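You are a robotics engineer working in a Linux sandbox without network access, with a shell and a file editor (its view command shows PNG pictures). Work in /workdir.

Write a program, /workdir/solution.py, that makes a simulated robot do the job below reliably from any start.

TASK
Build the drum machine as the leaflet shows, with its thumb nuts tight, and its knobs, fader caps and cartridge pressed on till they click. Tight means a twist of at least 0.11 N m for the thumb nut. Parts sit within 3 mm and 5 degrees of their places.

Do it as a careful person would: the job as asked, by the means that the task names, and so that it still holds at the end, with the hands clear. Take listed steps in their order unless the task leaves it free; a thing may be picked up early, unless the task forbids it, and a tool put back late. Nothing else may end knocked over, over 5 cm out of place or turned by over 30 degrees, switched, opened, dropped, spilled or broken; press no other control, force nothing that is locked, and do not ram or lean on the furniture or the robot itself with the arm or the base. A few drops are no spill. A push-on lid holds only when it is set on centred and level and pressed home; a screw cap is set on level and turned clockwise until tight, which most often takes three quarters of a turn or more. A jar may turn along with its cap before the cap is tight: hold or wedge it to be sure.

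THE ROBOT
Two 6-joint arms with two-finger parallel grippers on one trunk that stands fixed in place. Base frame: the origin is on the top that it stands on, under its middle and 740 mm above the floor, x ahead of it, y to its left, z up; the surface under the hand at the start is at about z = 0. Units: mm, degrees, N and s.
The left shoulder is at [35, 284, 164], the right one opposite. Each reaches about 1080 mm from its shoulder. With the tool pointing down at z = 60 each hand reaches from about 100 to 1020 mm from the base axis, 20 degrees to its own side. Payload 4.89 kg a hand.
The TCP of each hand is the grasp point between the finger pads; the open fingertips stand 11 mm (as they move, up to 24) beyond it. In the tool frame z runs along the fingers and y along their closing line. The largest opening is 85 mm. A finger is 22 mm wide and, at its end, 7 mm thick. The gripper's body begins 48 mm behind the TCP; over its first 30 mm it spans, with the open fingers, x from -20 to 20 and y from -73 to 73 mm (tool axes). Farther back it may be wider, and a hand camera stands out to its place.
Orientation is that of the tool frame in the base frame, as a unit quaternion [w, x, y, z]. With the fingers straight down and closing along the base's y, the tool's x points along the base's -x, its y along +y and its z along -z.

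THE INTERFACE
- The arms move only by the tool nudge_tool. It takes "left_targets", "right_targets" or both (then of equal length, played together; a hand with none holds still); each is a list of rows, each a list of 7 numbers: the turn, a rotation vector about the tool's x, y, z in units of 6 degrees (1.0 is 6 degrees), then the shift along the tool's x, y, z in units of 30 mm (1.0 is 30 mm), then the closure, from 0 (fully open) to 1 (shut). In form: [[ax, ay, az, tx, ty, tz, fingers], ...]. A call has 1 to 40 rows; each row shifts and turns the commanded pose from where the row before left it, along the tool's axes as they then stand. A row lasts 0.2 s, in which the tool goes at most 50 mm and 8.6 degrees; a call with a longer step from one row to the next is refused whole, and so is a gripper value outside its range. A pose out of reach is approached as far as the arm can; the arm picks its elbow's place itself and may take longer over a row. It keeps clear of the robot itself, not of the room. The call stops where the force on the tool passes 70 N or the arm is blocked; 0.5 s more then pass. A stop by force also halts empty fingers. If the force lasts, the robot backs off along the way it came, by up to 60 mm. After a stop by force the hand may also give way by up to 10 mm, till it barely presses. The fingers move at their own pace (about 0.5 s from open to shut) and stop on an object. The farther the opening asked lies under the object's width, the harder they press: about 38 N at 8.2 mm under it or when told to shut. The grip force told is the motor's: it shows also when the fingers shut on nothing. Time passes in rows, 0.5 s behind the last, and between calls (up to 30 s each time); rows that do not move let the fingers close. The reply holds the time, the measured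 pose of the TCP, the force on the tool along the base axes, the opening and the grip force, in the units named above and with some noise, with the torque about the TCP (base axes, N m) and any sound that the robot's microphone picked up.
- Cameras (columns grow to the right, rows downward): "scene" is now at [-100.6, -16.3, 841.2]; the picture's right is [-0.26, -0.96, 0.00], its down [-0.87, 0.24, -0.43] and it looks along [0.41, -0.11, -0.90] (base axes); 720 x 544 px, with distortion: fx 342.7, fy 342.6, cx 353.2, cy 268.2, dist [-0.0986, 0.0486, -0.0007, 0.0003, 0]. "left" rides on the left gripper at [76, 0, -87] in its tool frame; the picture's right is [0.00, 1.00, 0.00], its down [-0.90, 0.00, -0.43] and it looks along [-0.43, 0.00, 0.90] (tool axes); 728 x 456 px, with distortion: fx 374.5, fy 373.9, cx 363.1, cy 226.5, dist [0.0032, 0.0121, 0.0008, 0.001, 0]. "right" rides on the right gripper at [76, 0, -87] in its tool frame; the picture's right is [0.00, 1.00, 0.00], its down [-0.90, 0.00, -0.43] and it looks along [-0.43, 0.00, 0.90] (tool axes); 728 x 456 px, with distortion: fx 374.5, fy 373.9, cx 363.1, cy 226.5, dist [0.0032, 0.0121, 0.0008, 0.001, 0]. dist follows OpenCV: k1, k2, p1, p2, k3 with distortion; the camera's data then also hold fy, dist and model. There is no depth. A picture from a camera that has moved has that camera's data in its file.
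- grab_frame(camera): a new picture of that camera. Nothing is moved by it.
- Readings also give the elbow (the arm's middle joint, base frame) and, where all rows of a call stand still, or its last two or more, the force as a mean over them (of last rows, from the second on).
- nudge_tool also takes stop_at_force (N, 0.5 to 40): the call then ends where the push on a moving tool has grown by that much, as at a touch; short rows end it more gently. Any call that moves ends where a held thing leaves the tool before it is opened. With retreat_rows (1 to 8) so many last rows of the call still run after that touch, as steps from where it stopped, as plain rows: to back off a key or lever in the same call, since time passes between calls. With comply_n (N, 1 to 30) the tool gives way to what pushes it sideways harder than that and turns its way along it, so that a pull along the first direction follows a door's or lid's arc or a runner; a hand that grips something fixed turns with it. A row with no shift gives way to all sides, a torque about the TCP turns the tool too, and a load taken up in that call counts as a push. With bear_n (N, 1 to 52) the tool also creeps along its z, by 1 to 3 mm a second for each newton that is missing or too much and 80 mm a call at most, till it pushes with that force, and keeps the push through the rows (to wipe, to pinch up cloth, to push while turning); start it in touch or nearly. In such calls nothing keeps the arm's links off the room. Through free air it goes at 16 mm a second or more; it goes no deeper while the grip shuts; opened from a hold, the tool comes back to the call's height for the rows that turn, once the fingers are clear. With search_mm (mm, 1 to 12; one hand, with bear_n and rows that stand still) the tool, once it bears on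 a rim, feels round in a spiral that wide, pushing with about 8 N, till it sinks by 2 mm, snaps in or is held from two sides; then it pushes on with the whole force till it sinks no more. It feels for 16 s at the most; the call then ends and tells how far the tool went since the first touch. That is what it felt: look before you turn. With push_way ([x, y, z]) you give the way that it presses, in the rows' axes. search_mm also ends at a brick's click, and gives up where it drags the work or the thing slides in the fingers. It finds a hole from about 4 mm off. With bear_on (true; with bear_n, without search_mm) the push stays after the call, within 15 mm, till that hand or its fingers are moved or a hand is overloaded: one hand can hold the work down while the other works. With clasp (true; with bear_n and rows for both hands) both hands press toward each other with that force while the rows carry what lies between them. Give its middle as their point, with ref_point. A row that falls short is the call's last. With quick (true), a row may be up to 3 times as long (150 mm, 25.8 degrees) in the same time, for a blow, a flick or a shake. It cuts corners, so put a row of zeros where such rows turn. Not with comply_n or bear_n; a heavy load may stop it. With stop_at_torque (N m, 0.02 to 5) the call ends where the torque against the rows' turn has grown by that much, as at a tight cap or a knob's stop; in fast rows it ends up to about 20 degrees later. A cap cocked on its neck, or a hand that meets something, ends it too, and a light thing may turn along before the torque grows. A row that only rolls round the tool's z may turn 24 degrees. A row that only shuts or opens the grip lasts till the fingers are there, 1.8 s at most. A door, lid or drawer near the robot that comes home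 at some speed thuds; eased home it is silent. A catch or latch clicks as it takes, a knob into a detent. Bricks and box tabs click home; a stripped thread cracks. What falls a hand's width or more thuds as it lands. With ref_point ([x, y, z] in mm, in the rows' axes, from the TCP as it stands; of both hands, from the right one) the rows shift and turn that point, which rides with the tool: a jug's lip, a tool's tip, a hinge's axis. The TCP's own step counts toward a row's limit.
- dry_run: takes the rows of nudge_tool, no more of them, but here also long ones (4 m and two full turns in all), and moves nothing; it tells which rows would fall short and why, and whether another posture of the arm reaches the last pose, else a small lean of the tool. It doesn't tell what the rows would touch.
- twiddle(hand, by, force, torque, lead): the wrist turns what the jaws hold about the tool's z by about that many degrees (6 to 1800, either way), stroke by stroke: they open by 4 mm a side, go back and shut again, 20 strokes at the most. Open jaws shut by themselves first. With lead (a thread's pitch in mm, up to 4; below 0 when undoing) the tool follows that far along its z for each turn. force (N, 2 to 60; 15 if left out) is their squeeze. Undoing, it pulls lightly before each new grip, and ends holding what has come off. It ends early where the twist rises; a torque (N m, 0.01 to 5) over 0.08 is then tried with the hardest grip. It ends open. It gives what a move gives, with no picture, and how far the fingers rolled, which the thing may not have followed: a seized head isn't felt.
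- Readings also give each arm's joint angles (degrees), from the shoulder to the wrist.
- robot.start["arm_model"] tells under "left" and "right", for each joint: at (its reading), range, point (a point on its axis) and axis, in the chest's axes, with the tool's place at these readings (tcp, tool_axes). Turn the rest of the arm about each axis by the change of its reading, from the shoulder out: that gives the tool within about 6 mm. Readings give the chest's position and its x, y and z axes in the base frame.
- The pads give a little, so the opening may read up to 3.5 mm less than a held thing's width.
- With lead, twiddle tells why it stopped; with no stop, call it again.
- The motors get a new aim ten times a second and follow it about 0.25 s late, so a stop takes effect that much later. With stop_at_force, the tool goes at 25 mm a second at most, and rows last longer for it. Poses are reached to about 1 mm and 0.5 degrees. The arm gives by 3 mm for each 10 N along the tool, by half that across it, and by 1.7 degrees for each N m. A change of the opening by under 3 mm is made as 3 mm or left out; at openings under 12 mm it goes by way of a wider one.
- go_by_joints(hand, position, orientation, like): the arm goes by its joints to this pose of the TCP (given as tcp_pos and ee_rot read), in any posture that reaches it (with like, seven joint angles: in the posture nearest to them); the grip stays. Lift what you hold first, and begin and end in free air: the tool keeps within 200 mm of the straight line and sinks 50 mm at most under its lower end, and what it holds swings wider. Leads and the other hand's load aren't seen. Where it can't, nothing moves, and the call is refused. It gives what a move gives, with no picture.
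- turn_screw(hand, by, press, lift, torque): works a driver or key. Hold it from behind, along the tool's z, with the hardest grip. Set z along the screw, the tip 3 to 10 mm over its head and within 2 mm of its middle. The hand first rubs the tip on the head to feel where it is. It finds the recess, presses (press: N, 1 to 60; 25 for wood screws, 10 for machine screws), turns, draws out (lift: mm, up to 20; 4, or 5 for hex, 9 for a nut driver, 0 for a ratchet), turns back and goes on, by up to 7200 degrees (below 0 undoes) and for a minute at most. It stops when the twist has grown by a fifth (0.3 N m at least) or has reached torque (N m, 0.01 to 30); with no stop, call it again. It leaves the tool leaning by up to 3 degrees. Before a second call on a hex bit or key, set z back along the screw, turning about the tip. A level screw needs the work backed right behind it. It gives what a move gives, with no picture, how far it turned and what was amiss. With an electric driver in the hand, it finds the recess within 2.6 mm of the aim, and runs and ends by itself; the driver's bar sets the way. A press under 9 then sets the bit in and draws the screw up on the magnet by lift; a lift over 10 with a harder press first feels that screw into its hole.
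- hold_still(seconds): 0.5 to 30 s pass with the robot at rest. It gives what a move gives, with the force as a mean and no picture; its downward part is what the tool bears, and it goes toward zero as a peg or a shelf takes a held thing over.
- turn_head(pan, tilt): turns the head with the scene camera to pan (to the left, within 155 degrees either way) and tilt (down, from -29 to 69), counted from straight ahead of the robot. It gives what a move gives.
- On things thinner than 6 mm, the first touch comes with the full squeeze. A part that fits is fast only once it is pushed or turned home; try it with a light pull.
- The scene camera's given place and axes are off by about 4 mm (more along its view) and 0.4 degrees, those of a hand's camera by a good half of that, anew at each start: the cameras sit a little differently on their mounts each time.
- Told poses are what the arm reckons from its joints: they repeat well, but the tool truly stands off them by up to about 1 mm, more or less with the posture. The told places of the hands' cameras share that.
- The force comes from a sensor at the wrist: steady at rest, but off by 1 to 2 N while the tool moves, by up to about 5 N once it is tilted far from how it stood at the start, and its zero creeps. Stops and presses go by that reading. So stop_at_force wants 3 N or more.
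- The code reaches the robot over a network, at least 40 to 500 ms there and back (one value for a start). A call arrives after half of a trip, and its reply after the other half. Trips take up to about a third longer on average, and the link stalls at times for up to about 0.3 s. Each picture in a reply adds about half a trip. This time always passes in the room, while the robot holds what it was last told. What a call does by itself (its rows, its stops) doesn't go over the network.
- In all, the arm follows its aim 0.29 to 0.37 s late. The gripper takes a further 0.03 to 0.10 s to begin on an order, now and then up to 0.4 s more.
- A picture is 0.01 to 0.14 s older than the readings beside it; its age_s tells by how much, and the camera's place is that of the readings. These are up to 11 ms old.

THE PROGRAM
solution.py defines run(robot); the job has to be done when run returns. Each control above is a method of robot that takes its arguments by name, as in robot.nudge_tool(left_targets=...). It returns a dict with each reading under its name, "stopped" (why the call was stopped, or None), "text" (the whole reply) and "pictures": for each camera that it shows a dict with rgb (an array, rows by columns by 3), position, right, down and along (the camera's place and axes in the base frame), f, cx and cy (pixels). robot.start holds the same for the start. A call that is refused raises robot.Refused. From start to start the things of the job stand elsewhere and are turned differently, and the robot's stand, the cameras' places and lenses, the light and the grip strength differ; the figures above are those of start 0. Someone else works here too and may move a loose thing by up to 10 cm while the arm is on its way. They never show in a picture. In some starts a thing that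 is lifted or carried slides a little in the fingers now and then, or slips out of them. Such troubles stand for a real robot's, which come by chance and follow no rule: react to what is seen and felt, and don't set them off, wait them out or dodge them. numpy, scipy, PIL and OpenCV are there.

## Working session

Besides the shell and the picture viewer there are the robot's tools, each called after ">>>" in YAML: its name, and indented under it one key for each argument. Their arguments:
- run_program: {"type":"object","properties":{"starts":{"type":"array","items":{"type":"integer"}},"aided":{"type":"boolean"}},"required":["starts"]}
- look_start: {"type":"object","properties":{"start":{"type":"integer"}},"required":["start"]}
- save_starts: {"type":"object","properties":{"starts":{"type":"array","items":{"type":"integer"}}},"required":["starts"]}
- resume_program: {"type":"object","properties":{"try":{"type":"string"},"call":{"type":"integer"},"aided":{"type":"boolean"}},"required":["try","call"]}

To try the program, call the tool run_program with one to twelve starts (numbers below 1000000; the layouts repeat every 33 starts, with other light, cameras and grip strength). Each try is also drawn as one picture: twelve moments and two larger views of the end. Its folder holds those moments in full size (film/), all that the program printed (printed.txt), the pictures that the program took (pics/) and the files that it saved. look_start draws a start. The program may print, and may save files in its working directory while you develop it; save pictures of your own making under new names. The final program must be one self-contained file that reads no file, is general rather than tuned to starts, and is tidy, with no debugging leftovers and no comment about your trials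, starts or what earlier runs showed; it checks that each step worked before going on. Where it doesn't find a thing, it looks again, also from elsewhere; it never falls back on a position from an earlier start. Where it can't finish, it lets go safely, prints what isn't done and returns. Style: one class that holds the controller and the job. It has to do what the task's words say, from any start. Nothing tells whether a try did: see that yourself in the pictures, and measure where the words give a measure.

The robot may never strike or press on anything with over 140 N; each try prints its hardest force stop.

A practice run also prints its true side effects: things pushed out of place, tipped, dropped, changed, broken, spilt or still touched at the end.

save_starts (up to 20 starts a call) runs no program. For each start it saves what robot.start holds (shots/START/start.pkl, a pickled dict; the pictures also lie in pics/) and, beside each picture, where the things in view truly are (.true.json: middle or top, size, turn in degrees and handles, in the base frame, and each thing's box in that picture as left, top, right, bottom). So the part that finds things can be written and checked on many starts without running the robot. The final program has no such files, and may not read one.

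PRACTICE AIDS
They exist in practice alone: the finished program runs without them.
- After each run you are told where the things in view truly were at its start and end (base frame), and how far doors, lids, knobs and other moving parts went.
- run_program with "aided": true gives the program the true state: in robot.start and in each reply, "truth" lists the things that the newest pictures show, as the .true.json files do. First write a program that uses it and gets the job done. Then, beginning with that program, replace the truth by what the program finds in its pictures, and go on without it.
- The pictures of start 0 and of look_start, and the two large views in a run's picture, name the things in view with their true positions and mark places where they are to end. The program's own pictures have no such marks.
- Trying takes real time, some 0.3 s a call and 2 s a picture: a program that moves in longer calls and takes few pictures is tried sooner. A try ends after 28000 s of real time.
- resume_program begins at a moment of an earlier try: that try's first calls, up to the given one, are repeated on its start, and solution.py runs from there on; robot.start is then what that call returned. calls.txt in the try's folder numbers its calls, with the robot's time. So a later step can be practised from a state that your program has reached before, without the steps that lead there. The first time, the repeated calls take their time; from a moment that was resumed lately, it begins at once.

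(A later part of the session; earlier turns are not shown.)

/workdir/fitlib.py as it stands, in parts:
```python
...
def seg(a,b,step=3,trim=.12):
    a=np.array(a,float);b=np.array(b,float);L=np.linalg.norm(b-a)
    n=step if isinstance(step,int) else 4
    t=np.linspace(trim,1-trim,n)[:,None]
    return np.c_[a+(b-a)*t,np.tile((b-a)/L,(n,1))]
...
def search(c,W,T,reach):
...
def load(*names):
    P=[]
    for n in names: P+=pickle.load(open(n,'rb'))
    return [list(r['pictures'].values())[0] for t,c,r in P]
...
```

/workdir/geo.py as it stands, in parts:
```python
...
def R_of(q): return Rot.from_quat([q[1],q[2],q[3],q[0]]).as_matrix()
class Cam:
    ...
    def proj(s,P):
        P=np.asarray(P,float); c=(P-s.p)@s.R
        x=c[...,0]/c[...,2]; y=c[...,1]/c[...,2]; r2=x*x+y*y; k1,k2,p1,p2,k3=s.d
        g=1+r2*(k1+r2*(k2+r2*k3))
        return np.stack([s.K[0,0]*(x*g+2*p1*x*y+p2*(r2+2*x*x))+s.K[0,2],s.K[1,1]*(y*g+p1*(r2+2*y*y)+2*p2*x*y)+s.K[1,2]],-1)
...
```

View /workdir/view/a.png

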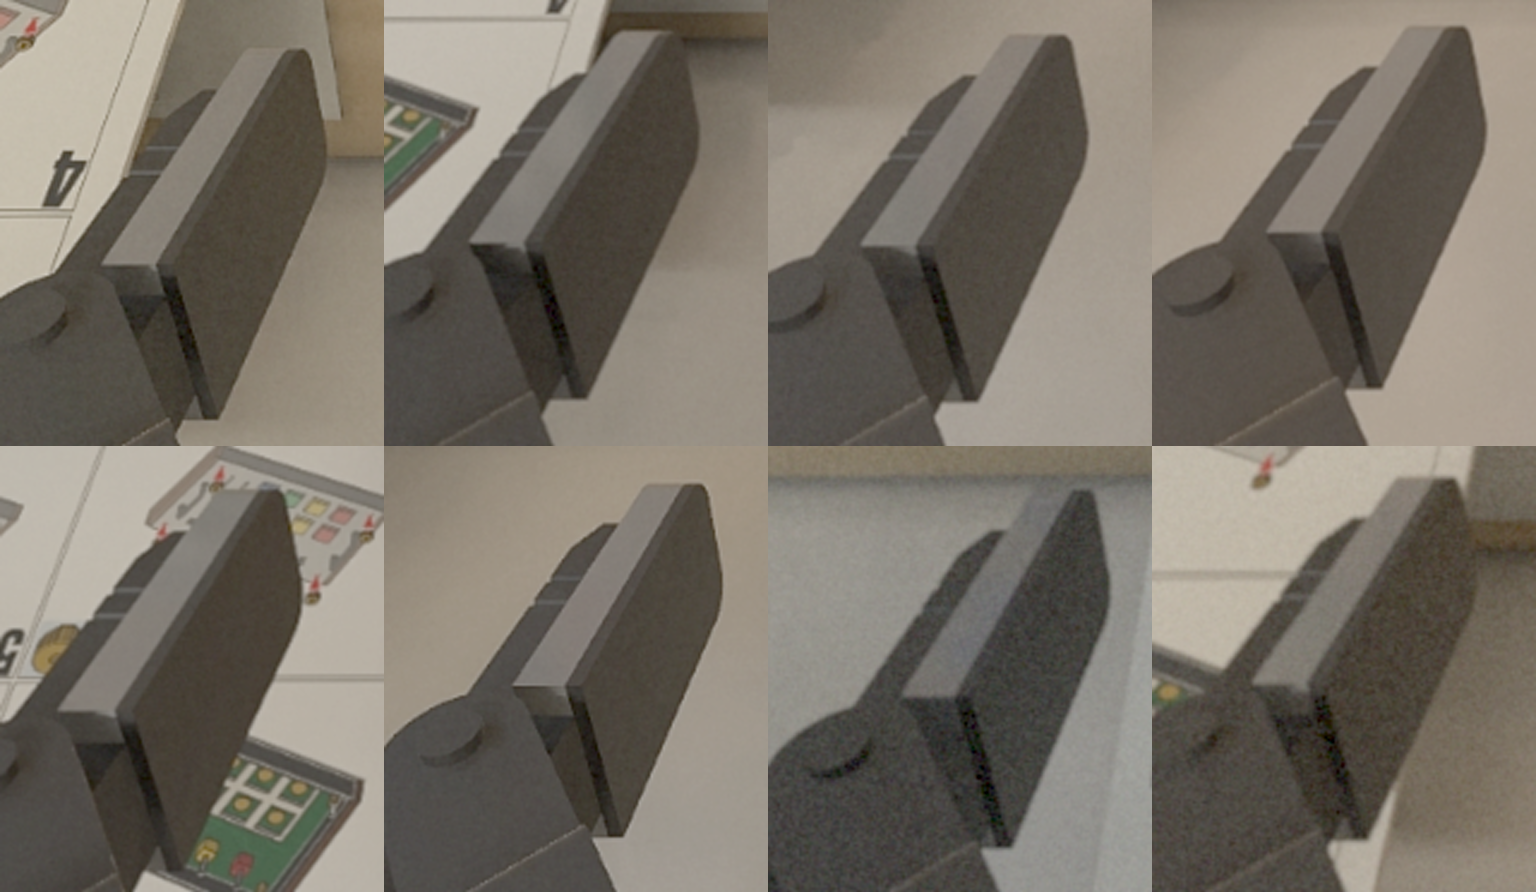

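```bash
cd /workdir; cat > m6.py <<'EOF'
from fitlib import *
np.set_printoptions(suppress=True,precision=2,linewidth=150)
P=pickle.load(open('runs/005_start3/pics.pkl','rb'))
M=np.array([R_of(t[1][c+'_ee_rot']).T@(np.array(r['pictures'][c]['position'])-t[1][c+'_tcp_pos']) for t,c,r in P])
print(M[8:35].mean(0),M[8:35].std(0),M[35:].mean(0),M[35:].std(0))
a=np.radians(25.5);s,c_=np.sin(a),np.cos(a)
def nominal(p): return dict(p,position=[75.8,0,-87.7],right=[0,1,0],down=[-c_,0,-s],along=[-s,0,c_])
pics=[]
for k in range(33):
    st=pickle.load(open(f'shots/{k}/start.pkl','rb'))
    pics+=[nominal(st['pictures'][h]) for h in('left','right')]
def model(d):
    L=[seg((-11,42.5,-24),(-11,42.5,7),10,0),seg((-7,42.5,d['zt']),(7,42.5,d['zt']),6,0),seg((11,44,d['zs']),(11,48.5,d['zs']),4,0),
       seg((11,d['yi'],-24),(11,d['yi'],6),8,0),seg((11,d['yo'],-24),(11,d['yo'],-4),6,0),seg((11,45,d['zr']),(11,49,d['zr']),4,0)]
    L[0][:,0]=-d['xf']
    L=np.vstack(L);return np.vstack([L,L*[1,-1,1,1,-1,1]])
d=dict(zt=11,zs=10.3,yi=43.7,yo=50,zr=-26.5,xf=11)
F=np.zeros((66,6));SIG=np.array([1.5]*3+[.25]*3)
def one(p,d,f,reaches):
    Mo=model(d)
    for reach in reaches:
        c=Cam(p,f);q,n,ok=search(c,Mo[:,:3],Mo[:,3:],reach)
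        def g(f): return np.r_[((Cam(p,f).proj(Mo[:,:3])-q)*n).sum(1)[ok]/.4,f/SIG]
        r=g(f);J=np.stack([(g(f+1e-4*e)-r)/1e-4 for e in np.eye(6)],1)
        for k in range(5):
            r=g(f);w=1/(1+(r*.4/(reach*.2))**2);w[-6:]=1;f=f-np.linalg.solve(J.T@(J*w[:,None]),J.T@(w*r))
    return f,q,n,ok
def coarse(p,d):
    Mo=model(d);g=cv2.GaussianBlur(np.log(p['rgb'].mean(2)+8).astype(np.float32),(0,0),1.2);gx=cv2.Sobel(g,-1,1,0);gy=cv2.Sobel(g,-1,0,1);best=(-1,)
    for dx in np.arange(-5,5.1,.5):
      for dy in np.arange(-5,5.1,.5):
        for dz in (-4,-2,0,2,4):
            c=Cam(p);c.p=c.p+c.R@[dx,dy,dz];uv=c.proj(Mo[:,:3]);t=c.proj(Mo[:,:3]+.1*Mo[:,3:])-uv;t/=np.linalg.norm(t,axis=1)[:,None];u,v=np.clip(np.round(uv).astype(int),0,[727,455]).T
            sc=np.minimum(abs(gx[v,u]*t[:,1]-gy[v,u]*t[:,0]),.8).sum()
            if sc>best[0]: best=(sc,np.array([dx,dy,dz,0,0,0.]))
    return best[1]
if __name__=='__main__':
  F=np.array([coarse(p,d) for p in pics])
  for it in range(6):
    O=[one(p,d,f,(3,2,2)) for p,f in zip(pics,F)];F=np.array([o[0] for o in O])
    keys=list(d);x=np.r_[list(d.values()),np.zeros(6)]
    def h(x): 
        Mo=model(dict(zip(keys,x)));return np.concatenate([((Cam(p,o[0]+x[6:]).proj(Mo[:,:3])-o[1])*o[2]).sum(1)[o[3]] for p,o in zip(pics,O)]+[(x[6:]+F.mean(0))[[1,3,4,5]]*30])
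    r=least_squares(h,x,loss='cauchy',f_scale=.4);d=dict(zip(keys,r.x));F=F+r.x[6:]
    print({k:round(float(v),2) for k,v in d.items()},F.mean(0),F.std(0),np.median(abs(r.fun)))
  print(F[6:8]); pickle.dump((d,F),open('fing.pkl','wb'))
  print(np.array([np.median(abs(((Cam(p,o[0]).proj(model(d)[:,:3])-o[1])*o[2]).sum(1))) for p,o in zip(pics,O)]))
  st=pickle.load(open('shots/3/start.pkl','rb'))
  for i in (20,21,22,23,24,25): print(one(nominal(P[i][2]['pictures']['right']),d,F[7],(2,2))[0])
EOF
time python3 m6.py
```

```text
[ 75.45  -0.02 -87.55] [0.37 0.54 0.26] [ 75.84  -0.49 -87.75] [0.31 0.42 0.1 ]
{'zt': 11.67, 'zs': 10.61, 'yi': 43.69, 'yo': 49.9, 'zr': -26.08, 'xf': 11.3} [-0.05 -0.    1.59 -0.    0.05 -0.01] [1.27 1.17 2.28 0.14 0.09 0.18] 0.09675328854138632
{'zt': 11.78, 'zs': 10.4, 'yi': 43.67, 'yo': 49.87, 'zr': -26.01, 'xf': 11.35} [-0.03  0.    1.7  -0.    0.04 -0.01] [1.3  1.18 2.33 0.12 0.12 0.17] 0.07585607785329476
{'zt': 11.85, 'zs': 10.2, 'yi': 43.65, 'yo': 49.84, 'zr': -25.98, 'xf': 11.38} [-0.02  0.    1.76 -0.    0.04 -0.01] [1.29 1.16 2.32 0.12 0.12 0.16] 0.07852183602664595
{'zt': 11.86, 'zs': 10.07, 'yi': 43.65, 'yo': 49.85, 'zr': -25.96, 'xf': 11.38} [-0.02 -0.    1.76 -0.    0.04 -0.  ] [1.28 1.16 2.32 0.12 0.12 0.17] 0.07739152341570307
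{'zt': 11.88, 'zs': 10.02, 'yi': 43.65, 'yo': 49.86, 'zr': -25.94, 'xf': 11.38} [-0.02 -0.    1.75 -0.    0.05 -0.  ] [1.29 1.18 2.31 0.11 0.12 0.17] 0.07579264175611125
{'zt': 11.89, 'zs': 9.99, 'yi': 43.65, 'yo': 49.85, 'zr': -25.93, 'xf': 11.38} [-0.03  0.    1.75 -0.    0.05  0.01] [1.29 1.18 2.31 0.11 0.12 0.17] 0.0752958951599289
[[-0.96  1.05  1.32 -0.12 -0.08  0.07]
 [-0.5   0.72 -1.13 -0.01 -0.18  0.23]]
[0.12 0.1  0.08 0.14 0.1  0.09 0.07 0.11 0.09 0.13 0.1  0.19 0.2  0.12 0.23 0.13 0.15 0.29 0.09 0.25 0.09 0.1  0.44 0.17 0.1  0.17 0.08 0.12 0.06
 0.09 0.09 0.13 0.07 0.54 0.07 0.09 0.06 0.09 0.09 0.59 0.12 0.13 0.12 0.12 0.08 0.07 0.29 0.09 0.08 0.15 0.08 0.24 0.09 0.11 0.11 0.58 0.12 0.11
 0.14 0.09 0.07 0.12 0.09 0.11 0.11 0.12]
[-0.51  0.78 -0.85 -0.01 -0.18  0.24]
[-0.54  0.84 -0.88  0.04 -0.15  0.24]
[-0.43  0.77 -0.86 -0.01 -0.2   0.26]
[-0.45  0.81 -0.86  0.02 -0.18  0.25]
[-0.5   0.73 -0.9  -0.02 -0.17  0.24]
[-0.51  0.68 -0.86 -0.07 -0.16  0.24]
real	0m19.715s
user	0m23.184s
sys	0m0.332s
```

```bash
cd /workdir; python3 -c "
from fitlib import *
np.set_printoptions(suppress=True,precision=2,linewidth=150)
P=pickle.load(open('runs/005_start3/pics.pkl','rb'))
for sl in (slice(0,35),slice(35,None)):
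    A=[];b=[]
    for t,c,r in P[sl]:
        cam=Cam(r['pictures'][c]);a=np.radians(25.5);s,k=np.sin(a),np.cos(a)
        R=cam.R@np.array([[0,1,0],[-k,0,-s],[-s,0,k]])
        A.append(np.c_[R,np.eye(3)]);b.append(cam.p-t[1][c+'_tcp_pos'])
    x=np.linalg.lstsq(np.vstack(A),np.concatenate(b),rcond=None)[0];r=(np.vstack(A)@x-np.concatenate(b)).reshape(-1,3);print(x,r.std(0));print(r[:12].T)
"
```

```text
[ 75.78  -0.03 -86.83  -0.07   0.7    0.75] [0.25 0.18 0.25]
[[ 0.2   0.29  0.19  0.29  0.2   0.3   0.2   0.21 -0.43 -0.01 -0.22  0.31]
 [-0.08 -0.09 -0.09 -0.09 -0.09 -0.09 -0.19 -0.19  0.16  0.14 -0.22  0.38]
 [-0.06 -0.07 -0.07 -0.07 -0.16 -0.06 -0.06 -0.05 -0.48 -0.22  0.33  0.23]]
[ 75.62  -0.09 -87.18  -0.65   0.08   0.48] [0.14 0.14 0.19]
[[-0.14  0.09  0.15 -0.1   0.11  0.12 -0.16 -0.16 -0.05  0.22  0.12 -0.21]
 [-0.19  0.19  0.13  0.06  0.12 -0.24  0.   -0.03  0.15 -0.01  0.01 -0.19]
 [-0.19 -0.17  0.38 -0.04  0.09  0.17 -0.4  -0.03  0.   -0.01  0.07  0.13]]
```

```bash
cd /workdir
mkdir -p src; cat > src/a_geom.py <<'EOF'
import itertools
from types import SimpleNamespace

import cv2
import numpy as np
from scipy.ndimage import gaussian_filter1d
from scipy.spatial.transform import Rotation


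# ---------------------------------------------------------------- poses (4 x 4, mm and degrees)

def shift(x=0.0, y=0.0, z=0.0):
    pose = np.eye(4)
    pose[:3, 3] = x, y, z
    return pose


def turn(x=0.0, y=0.0, z=0.0):
    """The turn by a rotation vector."""
    pose = np.eye(4)
    pose[:3, :3] = cv2.Rodrigues(np.radians([x, y, z], dtype=float))[0]
    return pose


def flat(x, y, yaw, z=0.0):
    return shift(x, y, z) @ turn(z=yaw)


def inverse(pose):
    return np.linalg.inv(pose)


def apply(pose, points):
    return np.asarray(points, float) @ pose[:3, :3].T + pose[:3, 3]


def rotvec(pose):
    return Rotation.from_matrix(pose[:3, :3]).as_rotvec(degrees=True)


def heading(pose):
    return np.degrees(np.arctan2(pose[1, 0], pose[0, 0]))


def lean(pose):
    """The angle between the pose's z axis and the vertical."""
    return np.degrees(np.arccos(min(1.0, abs(pose[2, 2]))))


def apart(a, b):
    """The distance and the angle between two poses."""
    return np.linalg.norm(a[:3, 3] - b[:3, 3]), np.linalg.norm(rotvec(inverse(a) @ b))


def raised(pose, dz):
    return shift(z=dz) @ pose


def at_height(pose, z):
    return raised(pose, z - pose[2, 3])


def unit(v):
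    return v / (np.linalg.norm(v, axis=-1, keepdims=True) + 1e-12)


def wrap(angle):
    return (angle + 180.0) % 360.0 - 180.0


DOWN = turn(y=180)


# ---------------------------------------------------------------- the arms
# The left arm mirrors the right one, so all of this is worked out for the right arm.

HANDS = ("right", "left")
ARM_BASE = np.array([60.0, -420.0, 164.0])
UPPER_ARM, FOREARM, WRIST_SIDE, WRIST_LINK, TOOL_LENGTH = 425.0, 392.0, 134.0, 100.0, 242.0
JOINT_RANGE = np.array([[-168, 168], [-93, 110], [12, 162], [-64, 271], [20, 160], [-171, 171]])
MIRROR = np.diag([1.0, -1.0, 1.0, 1.0])
UP = np.array([0.0, 0.0, 1.0])


def as_right(hand, pose):
    return pose if hand == "right" else MIRROR @ pose @ MIRROR


def arm_links(joints):
    """Points along the right arm, its sideways axis and its tool pose."""
    pan, lift, elbow, pitch, swing, roll = np.radians(joints)
    ahead, side = np.array([np.cos(pan), np.sin(pan), 0]), np.array([-np.sin(pan), np.cos(pan), 0])

    def along(angle):
        return np.sin(angle) * ahead + np.cos(angle) * UP

    bend = ARM_BASE + UPPER_ARM * along(lift)
    wrist = bend + FOREARM * along(lift + elbow)
    link = along(lift + elbow - pitch + np.pi / 2)
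    centre = wrist + WRIST_SIDE * side + WRIST_LINK * link
    z = np.sin(swing) * np.cross(side, link) + np.cos(swing) * side
    x = -np.cos(roll) * link - np.sin(roll) * np.cross(z, link)
    tool = np.eye(4)
    tool[:3] = np.column_stack([x, np.cross(z, x), z, centre + TOOL_LENGTH * z])
    return SimpleNamespace(bend=bend, wrist=wrist, link=link, centre=centre, side=side, tool=tool)


def arm_joints(hand, pose):
    """The joint angles (elbow up) that give this tool pose, or None."""
    pose = as_right(hand, pose)
    x, z = pose[:3, 0], pose[:3, 2]
    centre = pose[:3, 3] - TOOL_LENGTH * z - ARM_BASE
    radius = np.hypot(centre[0], centre[1])
    if radius < WRIST_SIDE + 10:
        return None
    pan = np.arctan2(centre[1], centre[0]) - np.arcsin(WRIST_SIDE / radius)
    ahead, side = np.array([np.cos(pan), np.sin(pan), 0]), np.array([-np.sin(pan), np.cos(pan), 0])
    link = unit(np.cross(z, side))
    wrist = centre - WRIST_LINK * link
    out, up = wrist @ ahead, wrist[2]
    cosine = (out ** 2 + up ** 2 - UPPER_ARM ** 2 - FOREARM ** 2) / (2 * UPPER_ARM * FOREARM)
    if abs(cosine) > 1:
        return None
    elbow = np.arccos(cosine)
    lift = np.arctan2(out, up) - np.arctan2(FOREARM * np.sin(elbow), UPPER_ARM + FOREARM * cosine)
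    pitch = lift + elbow + np.arctan2(link[2], link @ ahead)
    roll = np.arctan2(-x @ np.cross(z, link), -x @ link)
    return np.degrees([pan, lift, elbow, pitch, np.arccos(z @ side), roll])


def route(hand, start, end):
    """Tool poses from start to end, even in the joints and in height, or None."""
    first, last = arm_joints(hand, start), arm_joints(hand, end)
    if first is None or last is None:
        return None
    count = int(max(apart(start, end)[0] / 80, np.abs(last - first).max() / 40, abs(last[0] - first[0]) / 10)) + 1
    return [at_height(as_right(hand, arm_links(first + t * (last - first)).tool),
                      start[2, 3] + t * (end[2, 3] - start[2, 3]))
            for t in np.linspace(0, 1, count + 1)[1:]]


def rows_along(start, poses, opening, step, angle):
    """The rows of nudge_tool that lead from start through the poses."""
    rows, closure = [], float(np.clip(1 - opening / 85.0, 0, 1))
    for pose in poses:
        spin = rotvec(inverse(start) @ pose)
        count = int(max(apart(start, pose)[0] / step, np.linalg.norm(spin) / angle)) + 1
        stride = (pose[:3, 3] - start[:3, 3]) / count
        for i in range(count):
            axes = (start @ turn(*spin * i / count))[:3, :3]
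            rows.append([*map(float, spin / count / 6), *map(float, axes.T @ stride / 30), closure])
        start = pose
    return rows


def tip_reach(opening):
    """How far the fingertips stand beyond the TCP."""
    return np.sqrt(57.0 ** 2 - (opening / 2 - 5.6) ** 2) - 32.4
EOF
cat > lib1.py <<'EOF'
import pickle,re
class X:
    def __init__(s,robot):
        s.r=robot; s.last=robot.start; s.w={h:(85 if s.last[h+'_gripper_force']<5 else 0) if s.last[h+'_width']>80 or s.last[h+'_gripper_force']>5 else s.last[h+'_width'] for h in HANDS}; s.pics=[]
        s.aim={h:s.tool(h) for h in HANDS}
    def tool(s,h):
        q=s.last[h+'_ee_rot'];T=shift(*s.last[h+'_tcp_pos']);T[:3,:3]=Rotation.from_quat(q[1:]+q[:1]).as_matrix();return T
    def move(s,h,poses,w=None,step=40,angle=8,still=1,say=None,**k):
        if w is not None: s.w[h]=w
        rows=rows_along(s.aim[h],poses,s.w[h],step,angle);rows+=[[0]*6+[float(np.clip(1-s.w[h]/85,0,1))]]*still
        for i in range(0,len(rows),40): s.last=s.r.nudge_tool(**{h+'_targets':rows[i:i+40]},**k)
        if poses: s.aim[h]=poses[-1]
        if s.last['stopped'] or apart(s.aim[h],s.tool(h))[0]>3 or 'bear_n' in k: s.aim[h]=s.tool(h)
        if say is not None or s.last['stopped']: s.say(h,say)
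        return s.last
    def say(s,h,t):
        r=s.last;known=[a+b for a in HANDS for b in ('_tcp_pos','_ee_rot','_wrist_force','_moment','_width','_gripper_force','_joint angles','_elbow'," joints allow a turn about the tool's z of")]+['stopped','text','clock','chest position','chest axes','head pan, tilt','truth','pictures']
        print(t,r[h+'_tcp_pos'],'F',r[h+'_wrist_force'],'M',r[h+'_moment'],'w',r[h+'_width'],r[h+'_gripper_force'],r['stopped'] or '',{k:v for k,v in r.items() if k not in known} or '')
    def go(s,h,T,**k): return s.move(h,route(h,s.aim[h],T),**k)
    def grab(s,c,tag=''):
        r=s.r.grab_frame(camera=c); s.pics.append(((tag,s.last),c,r)); return r
    def save(s): pickle.dump(s.pics,open('pics.pkl','wb'))
EOF
cat src/a_geom.py lib1.py > solution.py; python3 -c "
from solution import *
np.set_printoptions(suppress=True,precision=1)
P=pickle.load(open('runs/005_start3/pics.pkl','rb'))
for t,c,r in P[17::4]:
    class R: start=t[1]
    T=X(R).tool(c);j=arm_joints(c,T);print(c,j,t[1][c+'_joint angles'],apart(as_right(c,arm_links(j).tool),T))
"
cat >> solution.py <<'EOF'
def run(robot):
    x=X(robot);rng=np.random.default_rng(0)
    x.go('left',flat(450,600,0,330)@DOWN); x.go('right',flat(400,-200,20,130)@DOWN)
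    D=[]
    while len(D)<1500:
        k=len(D)%3
        tilt=rng.uniform(0,35)*(rng.random()<.5);a=rng.uniform(0,6.3)
        R=turn(x=tilt*np.cos(a),y=tilt*np.sin(a))@turn(z=rng.uniform(0,360))@DOWN;z=rng.choice([25,45,70,130,200],p=[.3,.2,.2,.2,.1])
        if k<2:
            a=np.radians(rng.uniform(-80,70));d=np.array([np.cos(a),np.sin(a),0]);p0=np.array([60,-420,z])+d*340;p1=p0-d*220
        else:
            p1=np.array([rng.uniform(-20,120),rng.uniform(-80,330),z]);a=rng.uniform(-1.3 if p1[1]<0 else 0,.1);p0=p1+260*np.array([np.cos(a),np.sin(a),0])
        A,B=shift(*p0)@R,shift(*p1)@R;j=arm_joints('right',A)
        if j is None or (j<JOINT_RANGE[:,0]).any() or (j>JOINT_RANGE[:,1]).any(): continue
        w=float(rng.choice([85,40,20]))
        rows=rows_along(x.aim['right'],route('right',x.aim['right'],A),w,500,90);n=len(rows)
        rows+=rows_along(A,[B],w,11,90)[:40-n]
        try: t=robot.dry_run(right_targets=rows)['text']
        except robot.Refused as e: t='refused '+str(e)
        D.append((A,B,w,n,len(rows_along(A,[B],w,11,90)),t))
    pickle.dump(D,open('dry.pkl','wb'))
EOF
```

```text
right [ 24.3 -10.1 142.8 132.5  90.3 -65.8] [24.3, -10.2, 0.0, 142.8, 132.5, 90.3, -65.8] (np.float64(1.0009326820211626e-10), np.float64(1.7201210630612055e-14))
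right [ 33.   -7.  159.3 177.6 105.   27.9] [33.1, -6.9, 0.0, 159.3, 177.6, 105.1, 28.0] (np.float64(1.0351018399700371e-10), np.float64(1.8991988466233902e-14))
right [  3.6   4.9 132.  137.   89.8 -86.2] [3.6, 4.8, 0.0, 132.0, 137.0, 89.8, -86.2] (np.float64(1.0007370488097116e-10), np.float64(1.1901967416564332e-14))
right [ -41.4  -43.1  134.4   91.3   90.3 -175.7] [-41.5, -43.1, 0.0, 134.4, 91.3, 90.2, -175.7] (np.float64(1.0019503576778214e-10), np.float64(2.4821812591109125e-14))
right [ -32.6  -29.6  154.5  118.3   70.9 -109. ] [-32.6, -29.6, 0.0, 154.5, 118.3, 70.9, -109.0] (np.float64(1.0552461330835461e-10), np.float64(4.586085829139722e-14))
left [  6.8   9.3 158.9 198.1  67.1 -36. ] [6.7, 9.4, 0.0, 159.0, 198.2, 67.0, -36.0] (np.float64(1.0842224014290078e-10), np.float64(1.0905698071568495e-14))
left [ 14.9   8.2 129.2 137.4  89.7  14.8] [14.9, 8.1, 0.0, 129.2, 137.4, 89.7, 14.8] (np.float64(9.992904088418198e-11), np.float64(1.0896822092664086e-14))
left [ 25.9  12.8 123.1 135.6  89.7 -64.4] [26.0, 12.8, 0.0, 123.1, 135.6, 89.8, -64.4] (np.float64(1.0003309026037118e-10), np.float64(2.0616312901402458e-14))
```

>>> run_program:
  starts: [3]
  aided: true

```text
start 3: the program ran to its end; ended at 195 s after 1502 calls; force stops 0; side effects: none; picture: runs/007_start3/film.png
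truly, at the start (base frame, mm): drum machine case middle [313.0, -100.0, 25.0], turned -90.0 degrees; red pad middle [83.0, 139.0, 15.0], turned -63.0 degrees; red pad middle [290.0, 144.0, 15.0], turned -115.0 degrees; yellow pad middle [291.0, 201.0, 15.0], turned -86.0 degrees; yellow pad middle [377.0, 152.0, 15.0], turned -50.0 degrees; green pad middle [148.0, 217.0, 15.0], turned 28.0 degrees; green pad middle [244.0, 312.0, 15.0], turned 70.0 degrees; blue pad middle [456.0, 300.0, 15.0], turned -104.0 degrees; blue pad middle [531.0, 155.0, 15.0], turned 169.0 degrees; top panel middle [267.0, -469.0, 18.0], turned -105.0 degrees; thumb nut middle [493.0, -53.0, 8.0], turned 119.0 degrees; thumb nut middle [577.0, 231.0, 8.0], turned 163.0 degrees; thumb nut middle [219.0, 174.0, 8.0], turned -37.0 degrees; thumb nut middle [154.0, 136.0, 8.0], turned 99.0 degrees; red knob middle [474.0, 111.0, 9.0], turned 49.0 degrees; yellow knob middle [180.0, -76.0, 9.0], turned 121.0 degrees
truly, at the end (base frame, mm): drum machine case middle [313.0, -100.0, 25.0], turned -90.0 degrees; red pad middle [83.0, 139.0, 15.0], turned -63.0 degrees; red pad middle [290.0, 144.0, 15.0], turned -115.0 degrees; yellow pad middle [291.0, 201.0, 15.0], turned -86.0 degrees; yellow pad middle [377.0, 152.0, 15.0], turned -50.0 degrees; green pad middle [148.0, 217.0, 15.0], turned 28.0 degrees; green pad middle [244.0, 312.0, 15.0], turned 70.0 degrees; blue pad middle [456.0, 300.0, 15.0], turned -104.0 degrees; blue pad middle [531.0, 155.0, 15.0], turned 169.0 degrees; top panel middle [267.0, -469.0, 18.0], turned -105.0 degrees; thumb nut middle [493.0, -53.0, 8.0], turned 119.0 degrees; thumb nut middle [577.0, 231.0, 8.0], turned 163.0 degrees; thumb nut middle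 [219.0, 174.0, 8.0], turned -37.0 degrees; thumb nut middle [154.0, 136.0, 8.0], turned 99.0 degrees; red knob middle [474.0, 111.0, 9.0], turned 49.0 degrees; yellow knob middle [180.0, -76.0, 9.0], turned 121.0 degrees
```

```bash
cd /workdir; python3 -c "
import pickle,glob,re,collections
D=pickle.load(open(sorted(glob.glob('runs/*/dry.pkl'))[-1],'rb'))
for d in D[:6]: print(d[2:])
print(collections.Counter(re.sub(r'.*\(row \d+: ','',d[5]).split(';')[0] for d in D))
"
```

```text
(40.0, 3, 21, "right hand would fall short: row 11, 12, 13, 14, 15, 16, 17, 18, 19, 20, 21, 22, 23, 24 (row 11: the arm would meet the robot's body; short by 8.0 mm and 0.0 degrees; no clear posture reaches the last pose from here)")
(40.0, 3, 20, "right hand would fall short: row 12, 13, 14, 15, 16, 17, 18, 19, 20, 21, 22, 23 (row 12: the arm would meet the robot's body; short by 11.0 mm and 0.0 degrees; no clear posture reaches the last pose from here)")
(85.0, 5, 24, "right hand would fall short: row 29 (row 29: the arm would meet the robot's body; short by 4.0 mm and 0.0 degrees; no clear posture reaches the last pose from here; it does with the tool turned by [-10.0, 11.0, 0.0] degrees about the base axes)")
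(85.0, 4, 20, "right hand would fall short: row 19, 20, 21, 22, 23, 24 (row 19: the arm would meet the robot's body; short by 14.0 mm and 0.0 degrees; no clear posture reaches the last pose from here)")
(20.0, 4, 20, "right hand would fall short: row 13, 14, 15, 16, 17, 18, 19, 20, 21, 22, 23, 24 (row 13: the arm would meet the robot's body; short by 11.0 mm and 0.0 degrees; no clear posture reaches the last pose from here)")
(40.0, 4, 24, "right hand would fall short: row 27, 28 (row 27: the arm would meet the robot's body; short by 12.0 mm and 0.0 degrees; no clear posture reaches the last pose from here)")
Counter({"the arm would meet the robot's body": 1089, 'the arm would meet the other arm': 234, 'every row is in reach': 134, 'joint 6 at its end (1 is at the shoulder)': 42, "the arm can't take that pose from this posture": 1})
```

```bash
cd /workdir; cat > m7.py <<'EOF'
exec(open('src/a_geom.py').read())
import pickle,re,collections
from scipy.optimize import least_squares
np.set_printoptions(suppress=True,precision=1,linewidth=160)
D=pickle.load(open('runs/007_start3/dry.pkl','rb'))
S=[]
for A,B,w,n,m,t in D:
    g=re.search(r'\(row (\d+): ([^;]*); short by ([\d.]+)',t);d=B[:3,3]-A[:3,3];L=np.linalg.norm(d)
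    if not g: S.append((B,w,'free'));continue
    k=int(g[1])-n
    if k<=1 or 'meet' not in g[2]: continue
    S.append((shift(*d*(k/m-float(g[3])/L))@A,w,g[2][-9:]))
print(collections.Counter(s[2] for s in S))
print(np.array([s[0][:3,3] for s in S if s[2]=='other arm'])[:12].T)
S=[s for s in S if s[2]!='other arm']
Ls=[arm_links(arm_joints('right',s[0])) for s in S]
G={k:np.array([getattr(l,k) for l in Ls]) for k in vars(Ls[0])};W=np.array([s[1] for s in S])[:,None];free=np.array([s[2]=='free' for s in S])
def dist(a,b,c,d):
    t=np.linspace(0,1,12)[None,:,None];p=a[:,None]+(b-a)[:,None]*t;c=np.broadcast_to(c,a.shape)[:,None];e=np.broadcast_to(d,a.shape)[:,None]-c
    u=np.clip(((p-c)*e).sum(-1)/((e*e).sum(-1)+1e-9),0,1);return np.linalg.norm(p-c-u[...,None]*e,axis=-1).min(1)
p0=dict(body=42,wr=48,kn=20,ky=15,kz=45,cam=25,camx=76,camz=-90,camy=30,w2=50,w2a=20,w1=50,w1a=30,fore=50,up=60,sh=65,sha=150,base=75,mast=25,mx=0,mtx=-40,fin=13,el=65,ela=150,mf=40,mfz=40)
def gaps(p):
    T=G['tool'];o,X,Y,Z=T[:,:3,3],T[:,:3,0],T[:,:3,1],T[:,:3,2];s=G['side'];B=ARM_BASE+0*s
    c=o+p['camx']*X+p['camz']*Z;k=o-p['kz']*Z;hy=W/2+p['ky']
    M=dict(body=(o-90*Z,o-150*Z,p['body']),wr=(o-170*Z,o-260*Z,p['wr']),kn=(k-hy*Y,k+hy*Y,p['kn']),fin=(o-W/2*Y,o+W/2*Y,p['fin']),cam=(c-p['camy']*Y,c+p['camy']*Y,p['cam']),
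        w2=(G['centre'],G['centre']-(100+p['w2a'])*G['link'],p['w2']),w1=(G['wrist']-p['w1a']*s,G['wrist']+134*s,p['w1']),fore=(G['bend']+7*s,G['wrist']+7*s,p['fore']),up=(B+138*s,G['bend']+138*s,p['up']),el=(G['bend'],G['bend']+p['ela']*s,p['el']))
    F=dict(up=M['up'],sh=(B,B+p['sha']*s,p['sh']),base=(B*[1,1,0],B,p['base']),mast=(np.array([p['mx'],0,0]),np.array([p['mtx'],0,800]),p['mast']),mf=(np.zeros(3),np.array([0,0,p['mfz']]),p['mf']))
    out={}
    for a,(a0,a1,r) in M.items():
        for b,(b0,b1,q) in F.items():
            if a in('fore','up','el') and b!='mast': continue
            out[a,b]=dist(a0,a1,b0,b1)-r-q
    return out
keys=list(p0);x0=np.array(list(p0.values()),float)
def f(x):
    g=np.min(list(gaps(dict(zip(keys,x))).values()),0);return np.r_[np.where(free,np.minimum(g,0),g),(x-x0)*.3]
r=least_squares(f,x0,loss='soft_l1',f_scale=3,max_nfev=40);p=dict(zip(keys,r.x));print({k:round(v) for k,v in p.items()})
g=gaps(p);names=list(g);V=np.array(list(g.values()));am=V.argmin(0)
for i,n in enumerate(names):
    m=(am==i)&~free
    if m.sum(): print(n,m.sum(),np.percentile(V[i,m],[5,25,50,75,95]))
print('all',np.percentile(V.min(0)[~free],[1,5,25,50,75,95,99]))
EOF
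time python3 m7.py
```

```text
Counter({"ot's body": 1061, 'other arm': 153, 'free': 134})
[[320.4 267.4 281.5 308.6 250.9 195.5 289.4 205.8 242.3 300.9 216.3 251.8]
 [323.4 210.5 250.  271.9 203.5 214.2 291.2 162.1 279.6 292.6 146.6 213.9]
 [ 25.  130.   45.  130.  130.   70.   25.  200.   45.   25.   70.   45. ]]
{'body': 60, 'wr': 47, 'kn': 20, 'ky': 48, 'kz': 36, 'cam': 18, 'camx': 88, 'camz': -99, 'camy': -6, 'w2': 67, 'w2a': -6, 'w1': 50, 'w1a': 30, 'fore': 50, 'up': 80, 'sh': 53, 'sha': 150, 'base': 78, 'mast': 15, 'mx': 28, 'mtx': -233, 'fin': 23, 'el': 81, 'ela': 135, 'mf': 45, 'mfz': 32}
('body', 'up') 27 [-4.3 -2.   0.1  3.1  6.6]
('body', 'mast') 8 [-15.5  -4.2   0.8   1.4   3.4]
('kn', 'up') 175 [-21.2  -6.7  -0.    4.7  10.5]
('kn', 'base') 34 [-19.1  -9.5  -1.1   3.   18.9]
('kn', 'mast') 9 [-11.1  -0.2   2.1   4.9  13.9]
('kn', 'mf') 34 [-12.6  -2.4  -0.4   5.6  13.6]
('fin', 'up') 22 [-9.4 -3.3  0.1  7.6 15.6]
('fin', 'base') 1 [9.9 9.9 9.9 9.9 9.9]
('fin', 'mast') 1 [-0.6 -0.6 -0.6 -0.6 -0.6]
('fin', 'mf') 16 [-15.   -1.5   0.1   2.2   9.3]
('cam', 'up') 99 [-3.4 -1.9 -0.1  1.   2.7]
('cam', 'base') 4 [ 0.2  2.3  4.1  7.9 14.7]
('cam', 'mast') 13 [-4.7  0.7  2.1  5.1 10.4]
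('cam', 'mf') 1 [4.3 4.3 4.3 4.3 4.3]
('w2', 'up') 538 [-2.9 -0.6  0.1  0.7  2.6]
('w2', 'mast') 34 [-11.4  -4.9  -1.8   4.7  15.3]
('up', 'mast') 19 [-2.5 -1.2 -0.5  1.   6.1]
('el', 'mast') 26 [-5.  -3.5 -0.8  8.2 11.4]
all [-21.3  -9.5  -1.3   0.    1.4   9.5  15.3]
real	0m46.218s
user	0m42.278s
sys	0m7.248s
```

```bash
cd /workdir; sed -e 's/W=np.array(\[s\[1\] for s in S\])\[:,None\]/W=np.array([85 for s in S])[:,None]/' -e 's/ky=15,kz=45,cam=25,camx=76,camz=-90,camy=30,w2=50,w2a=20/ky=15,kz=45,cam=25,camx=80,camz=-95,camy=0,w2=60,w2a=0/' -e 's/up=60,sh=65/up=72,sh=65/' m7.py > m7b.py; python3 m7b.py | tail -22
```

```text
[[320.4 267.4 281.5 308.6 250.9 195.5 289.4 205.8 242.3 300.9 216.3 251.8]
 [323.4 210.5 250.  271.9 203.5 214.2 291.2 162.1 279.6 292.6 146.6 213.9]
 [ 25.  130.   45.  130.  130.   70.   25.  200.   45.   25.   70.   45. ]]
{'body': 60, 'wr': 48, 'kn': 28, 'ky': 18, 'kz': 53, 'cam': 14, 'camx': 91, 'camz': -98, 'camy': 10, 'w2': 66, 'w2a': -4, 'w1': 50, 'w1a': 30, 'fore': 50, 'up': 80, 'sh': 62, 'sha': 150, 'base': 86, 'mast': 15, 'mx': 30, 'mtx': -234, 'fin': 23, 'el': 82, 'ela': 125, 'mf': 45, 'mfz': 25}
('body', 'up') 19 [-2.7 -0.8  0.6  2.4  4.9]
('body', 'mast') 7 [-16.3  -8.2  -0.1   0.3   0.6]
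('kn', 'up') 168 [-4.7 -1.6  0.1  1.5  2.8]
('kn', 'base') 13 [-8.8 -6.8 -2.9  4.6  7.7]
('kn', 'mast') 8 [-2.3  1.9  5.2  6.6  8.7]
('kn', 'mf') 8 [-2.7 -1.3 -0.6  0.4  2.3]
('fin', 'up') 56 [-7.7 -1.7 -0.   1.2  3.6]
('fin', 'base') 19 [-13.1  -4.5   3.3   6.7  10.7]
('fin', 'mast') 4 [-2.  -1.6  0.7  3.8  6.3]
('fin', 'mf') 40 [-9.7 -1.3  0.1  2.2  3.9]
('cam', 'up') 99 [-3.4 -1.4  0.1  1.1  3. ]
('cam', 'base') 4 [-6.8 -4.6 -2.7  1.3  8.2]
('cam', 'mast') 14 [-3.6  0.8  1.4  4.3  9.3]
('w2', 'up') 522 [-2.7 -0.5  0.2  0.7  2.1]
('w2', 'mast') 35 [-11.   -4.6  -1.5   5.   15. ]
('up', 'mast') 19 [-1.9 -1.2 -0.1  0.6  2.4]
('el', 'mast') 26 [-4.4 -4.  -0.2  8.4 10.8]
all [-10.1  -4.8  -1.1   0.2   1.1   4.1  10.5]
```

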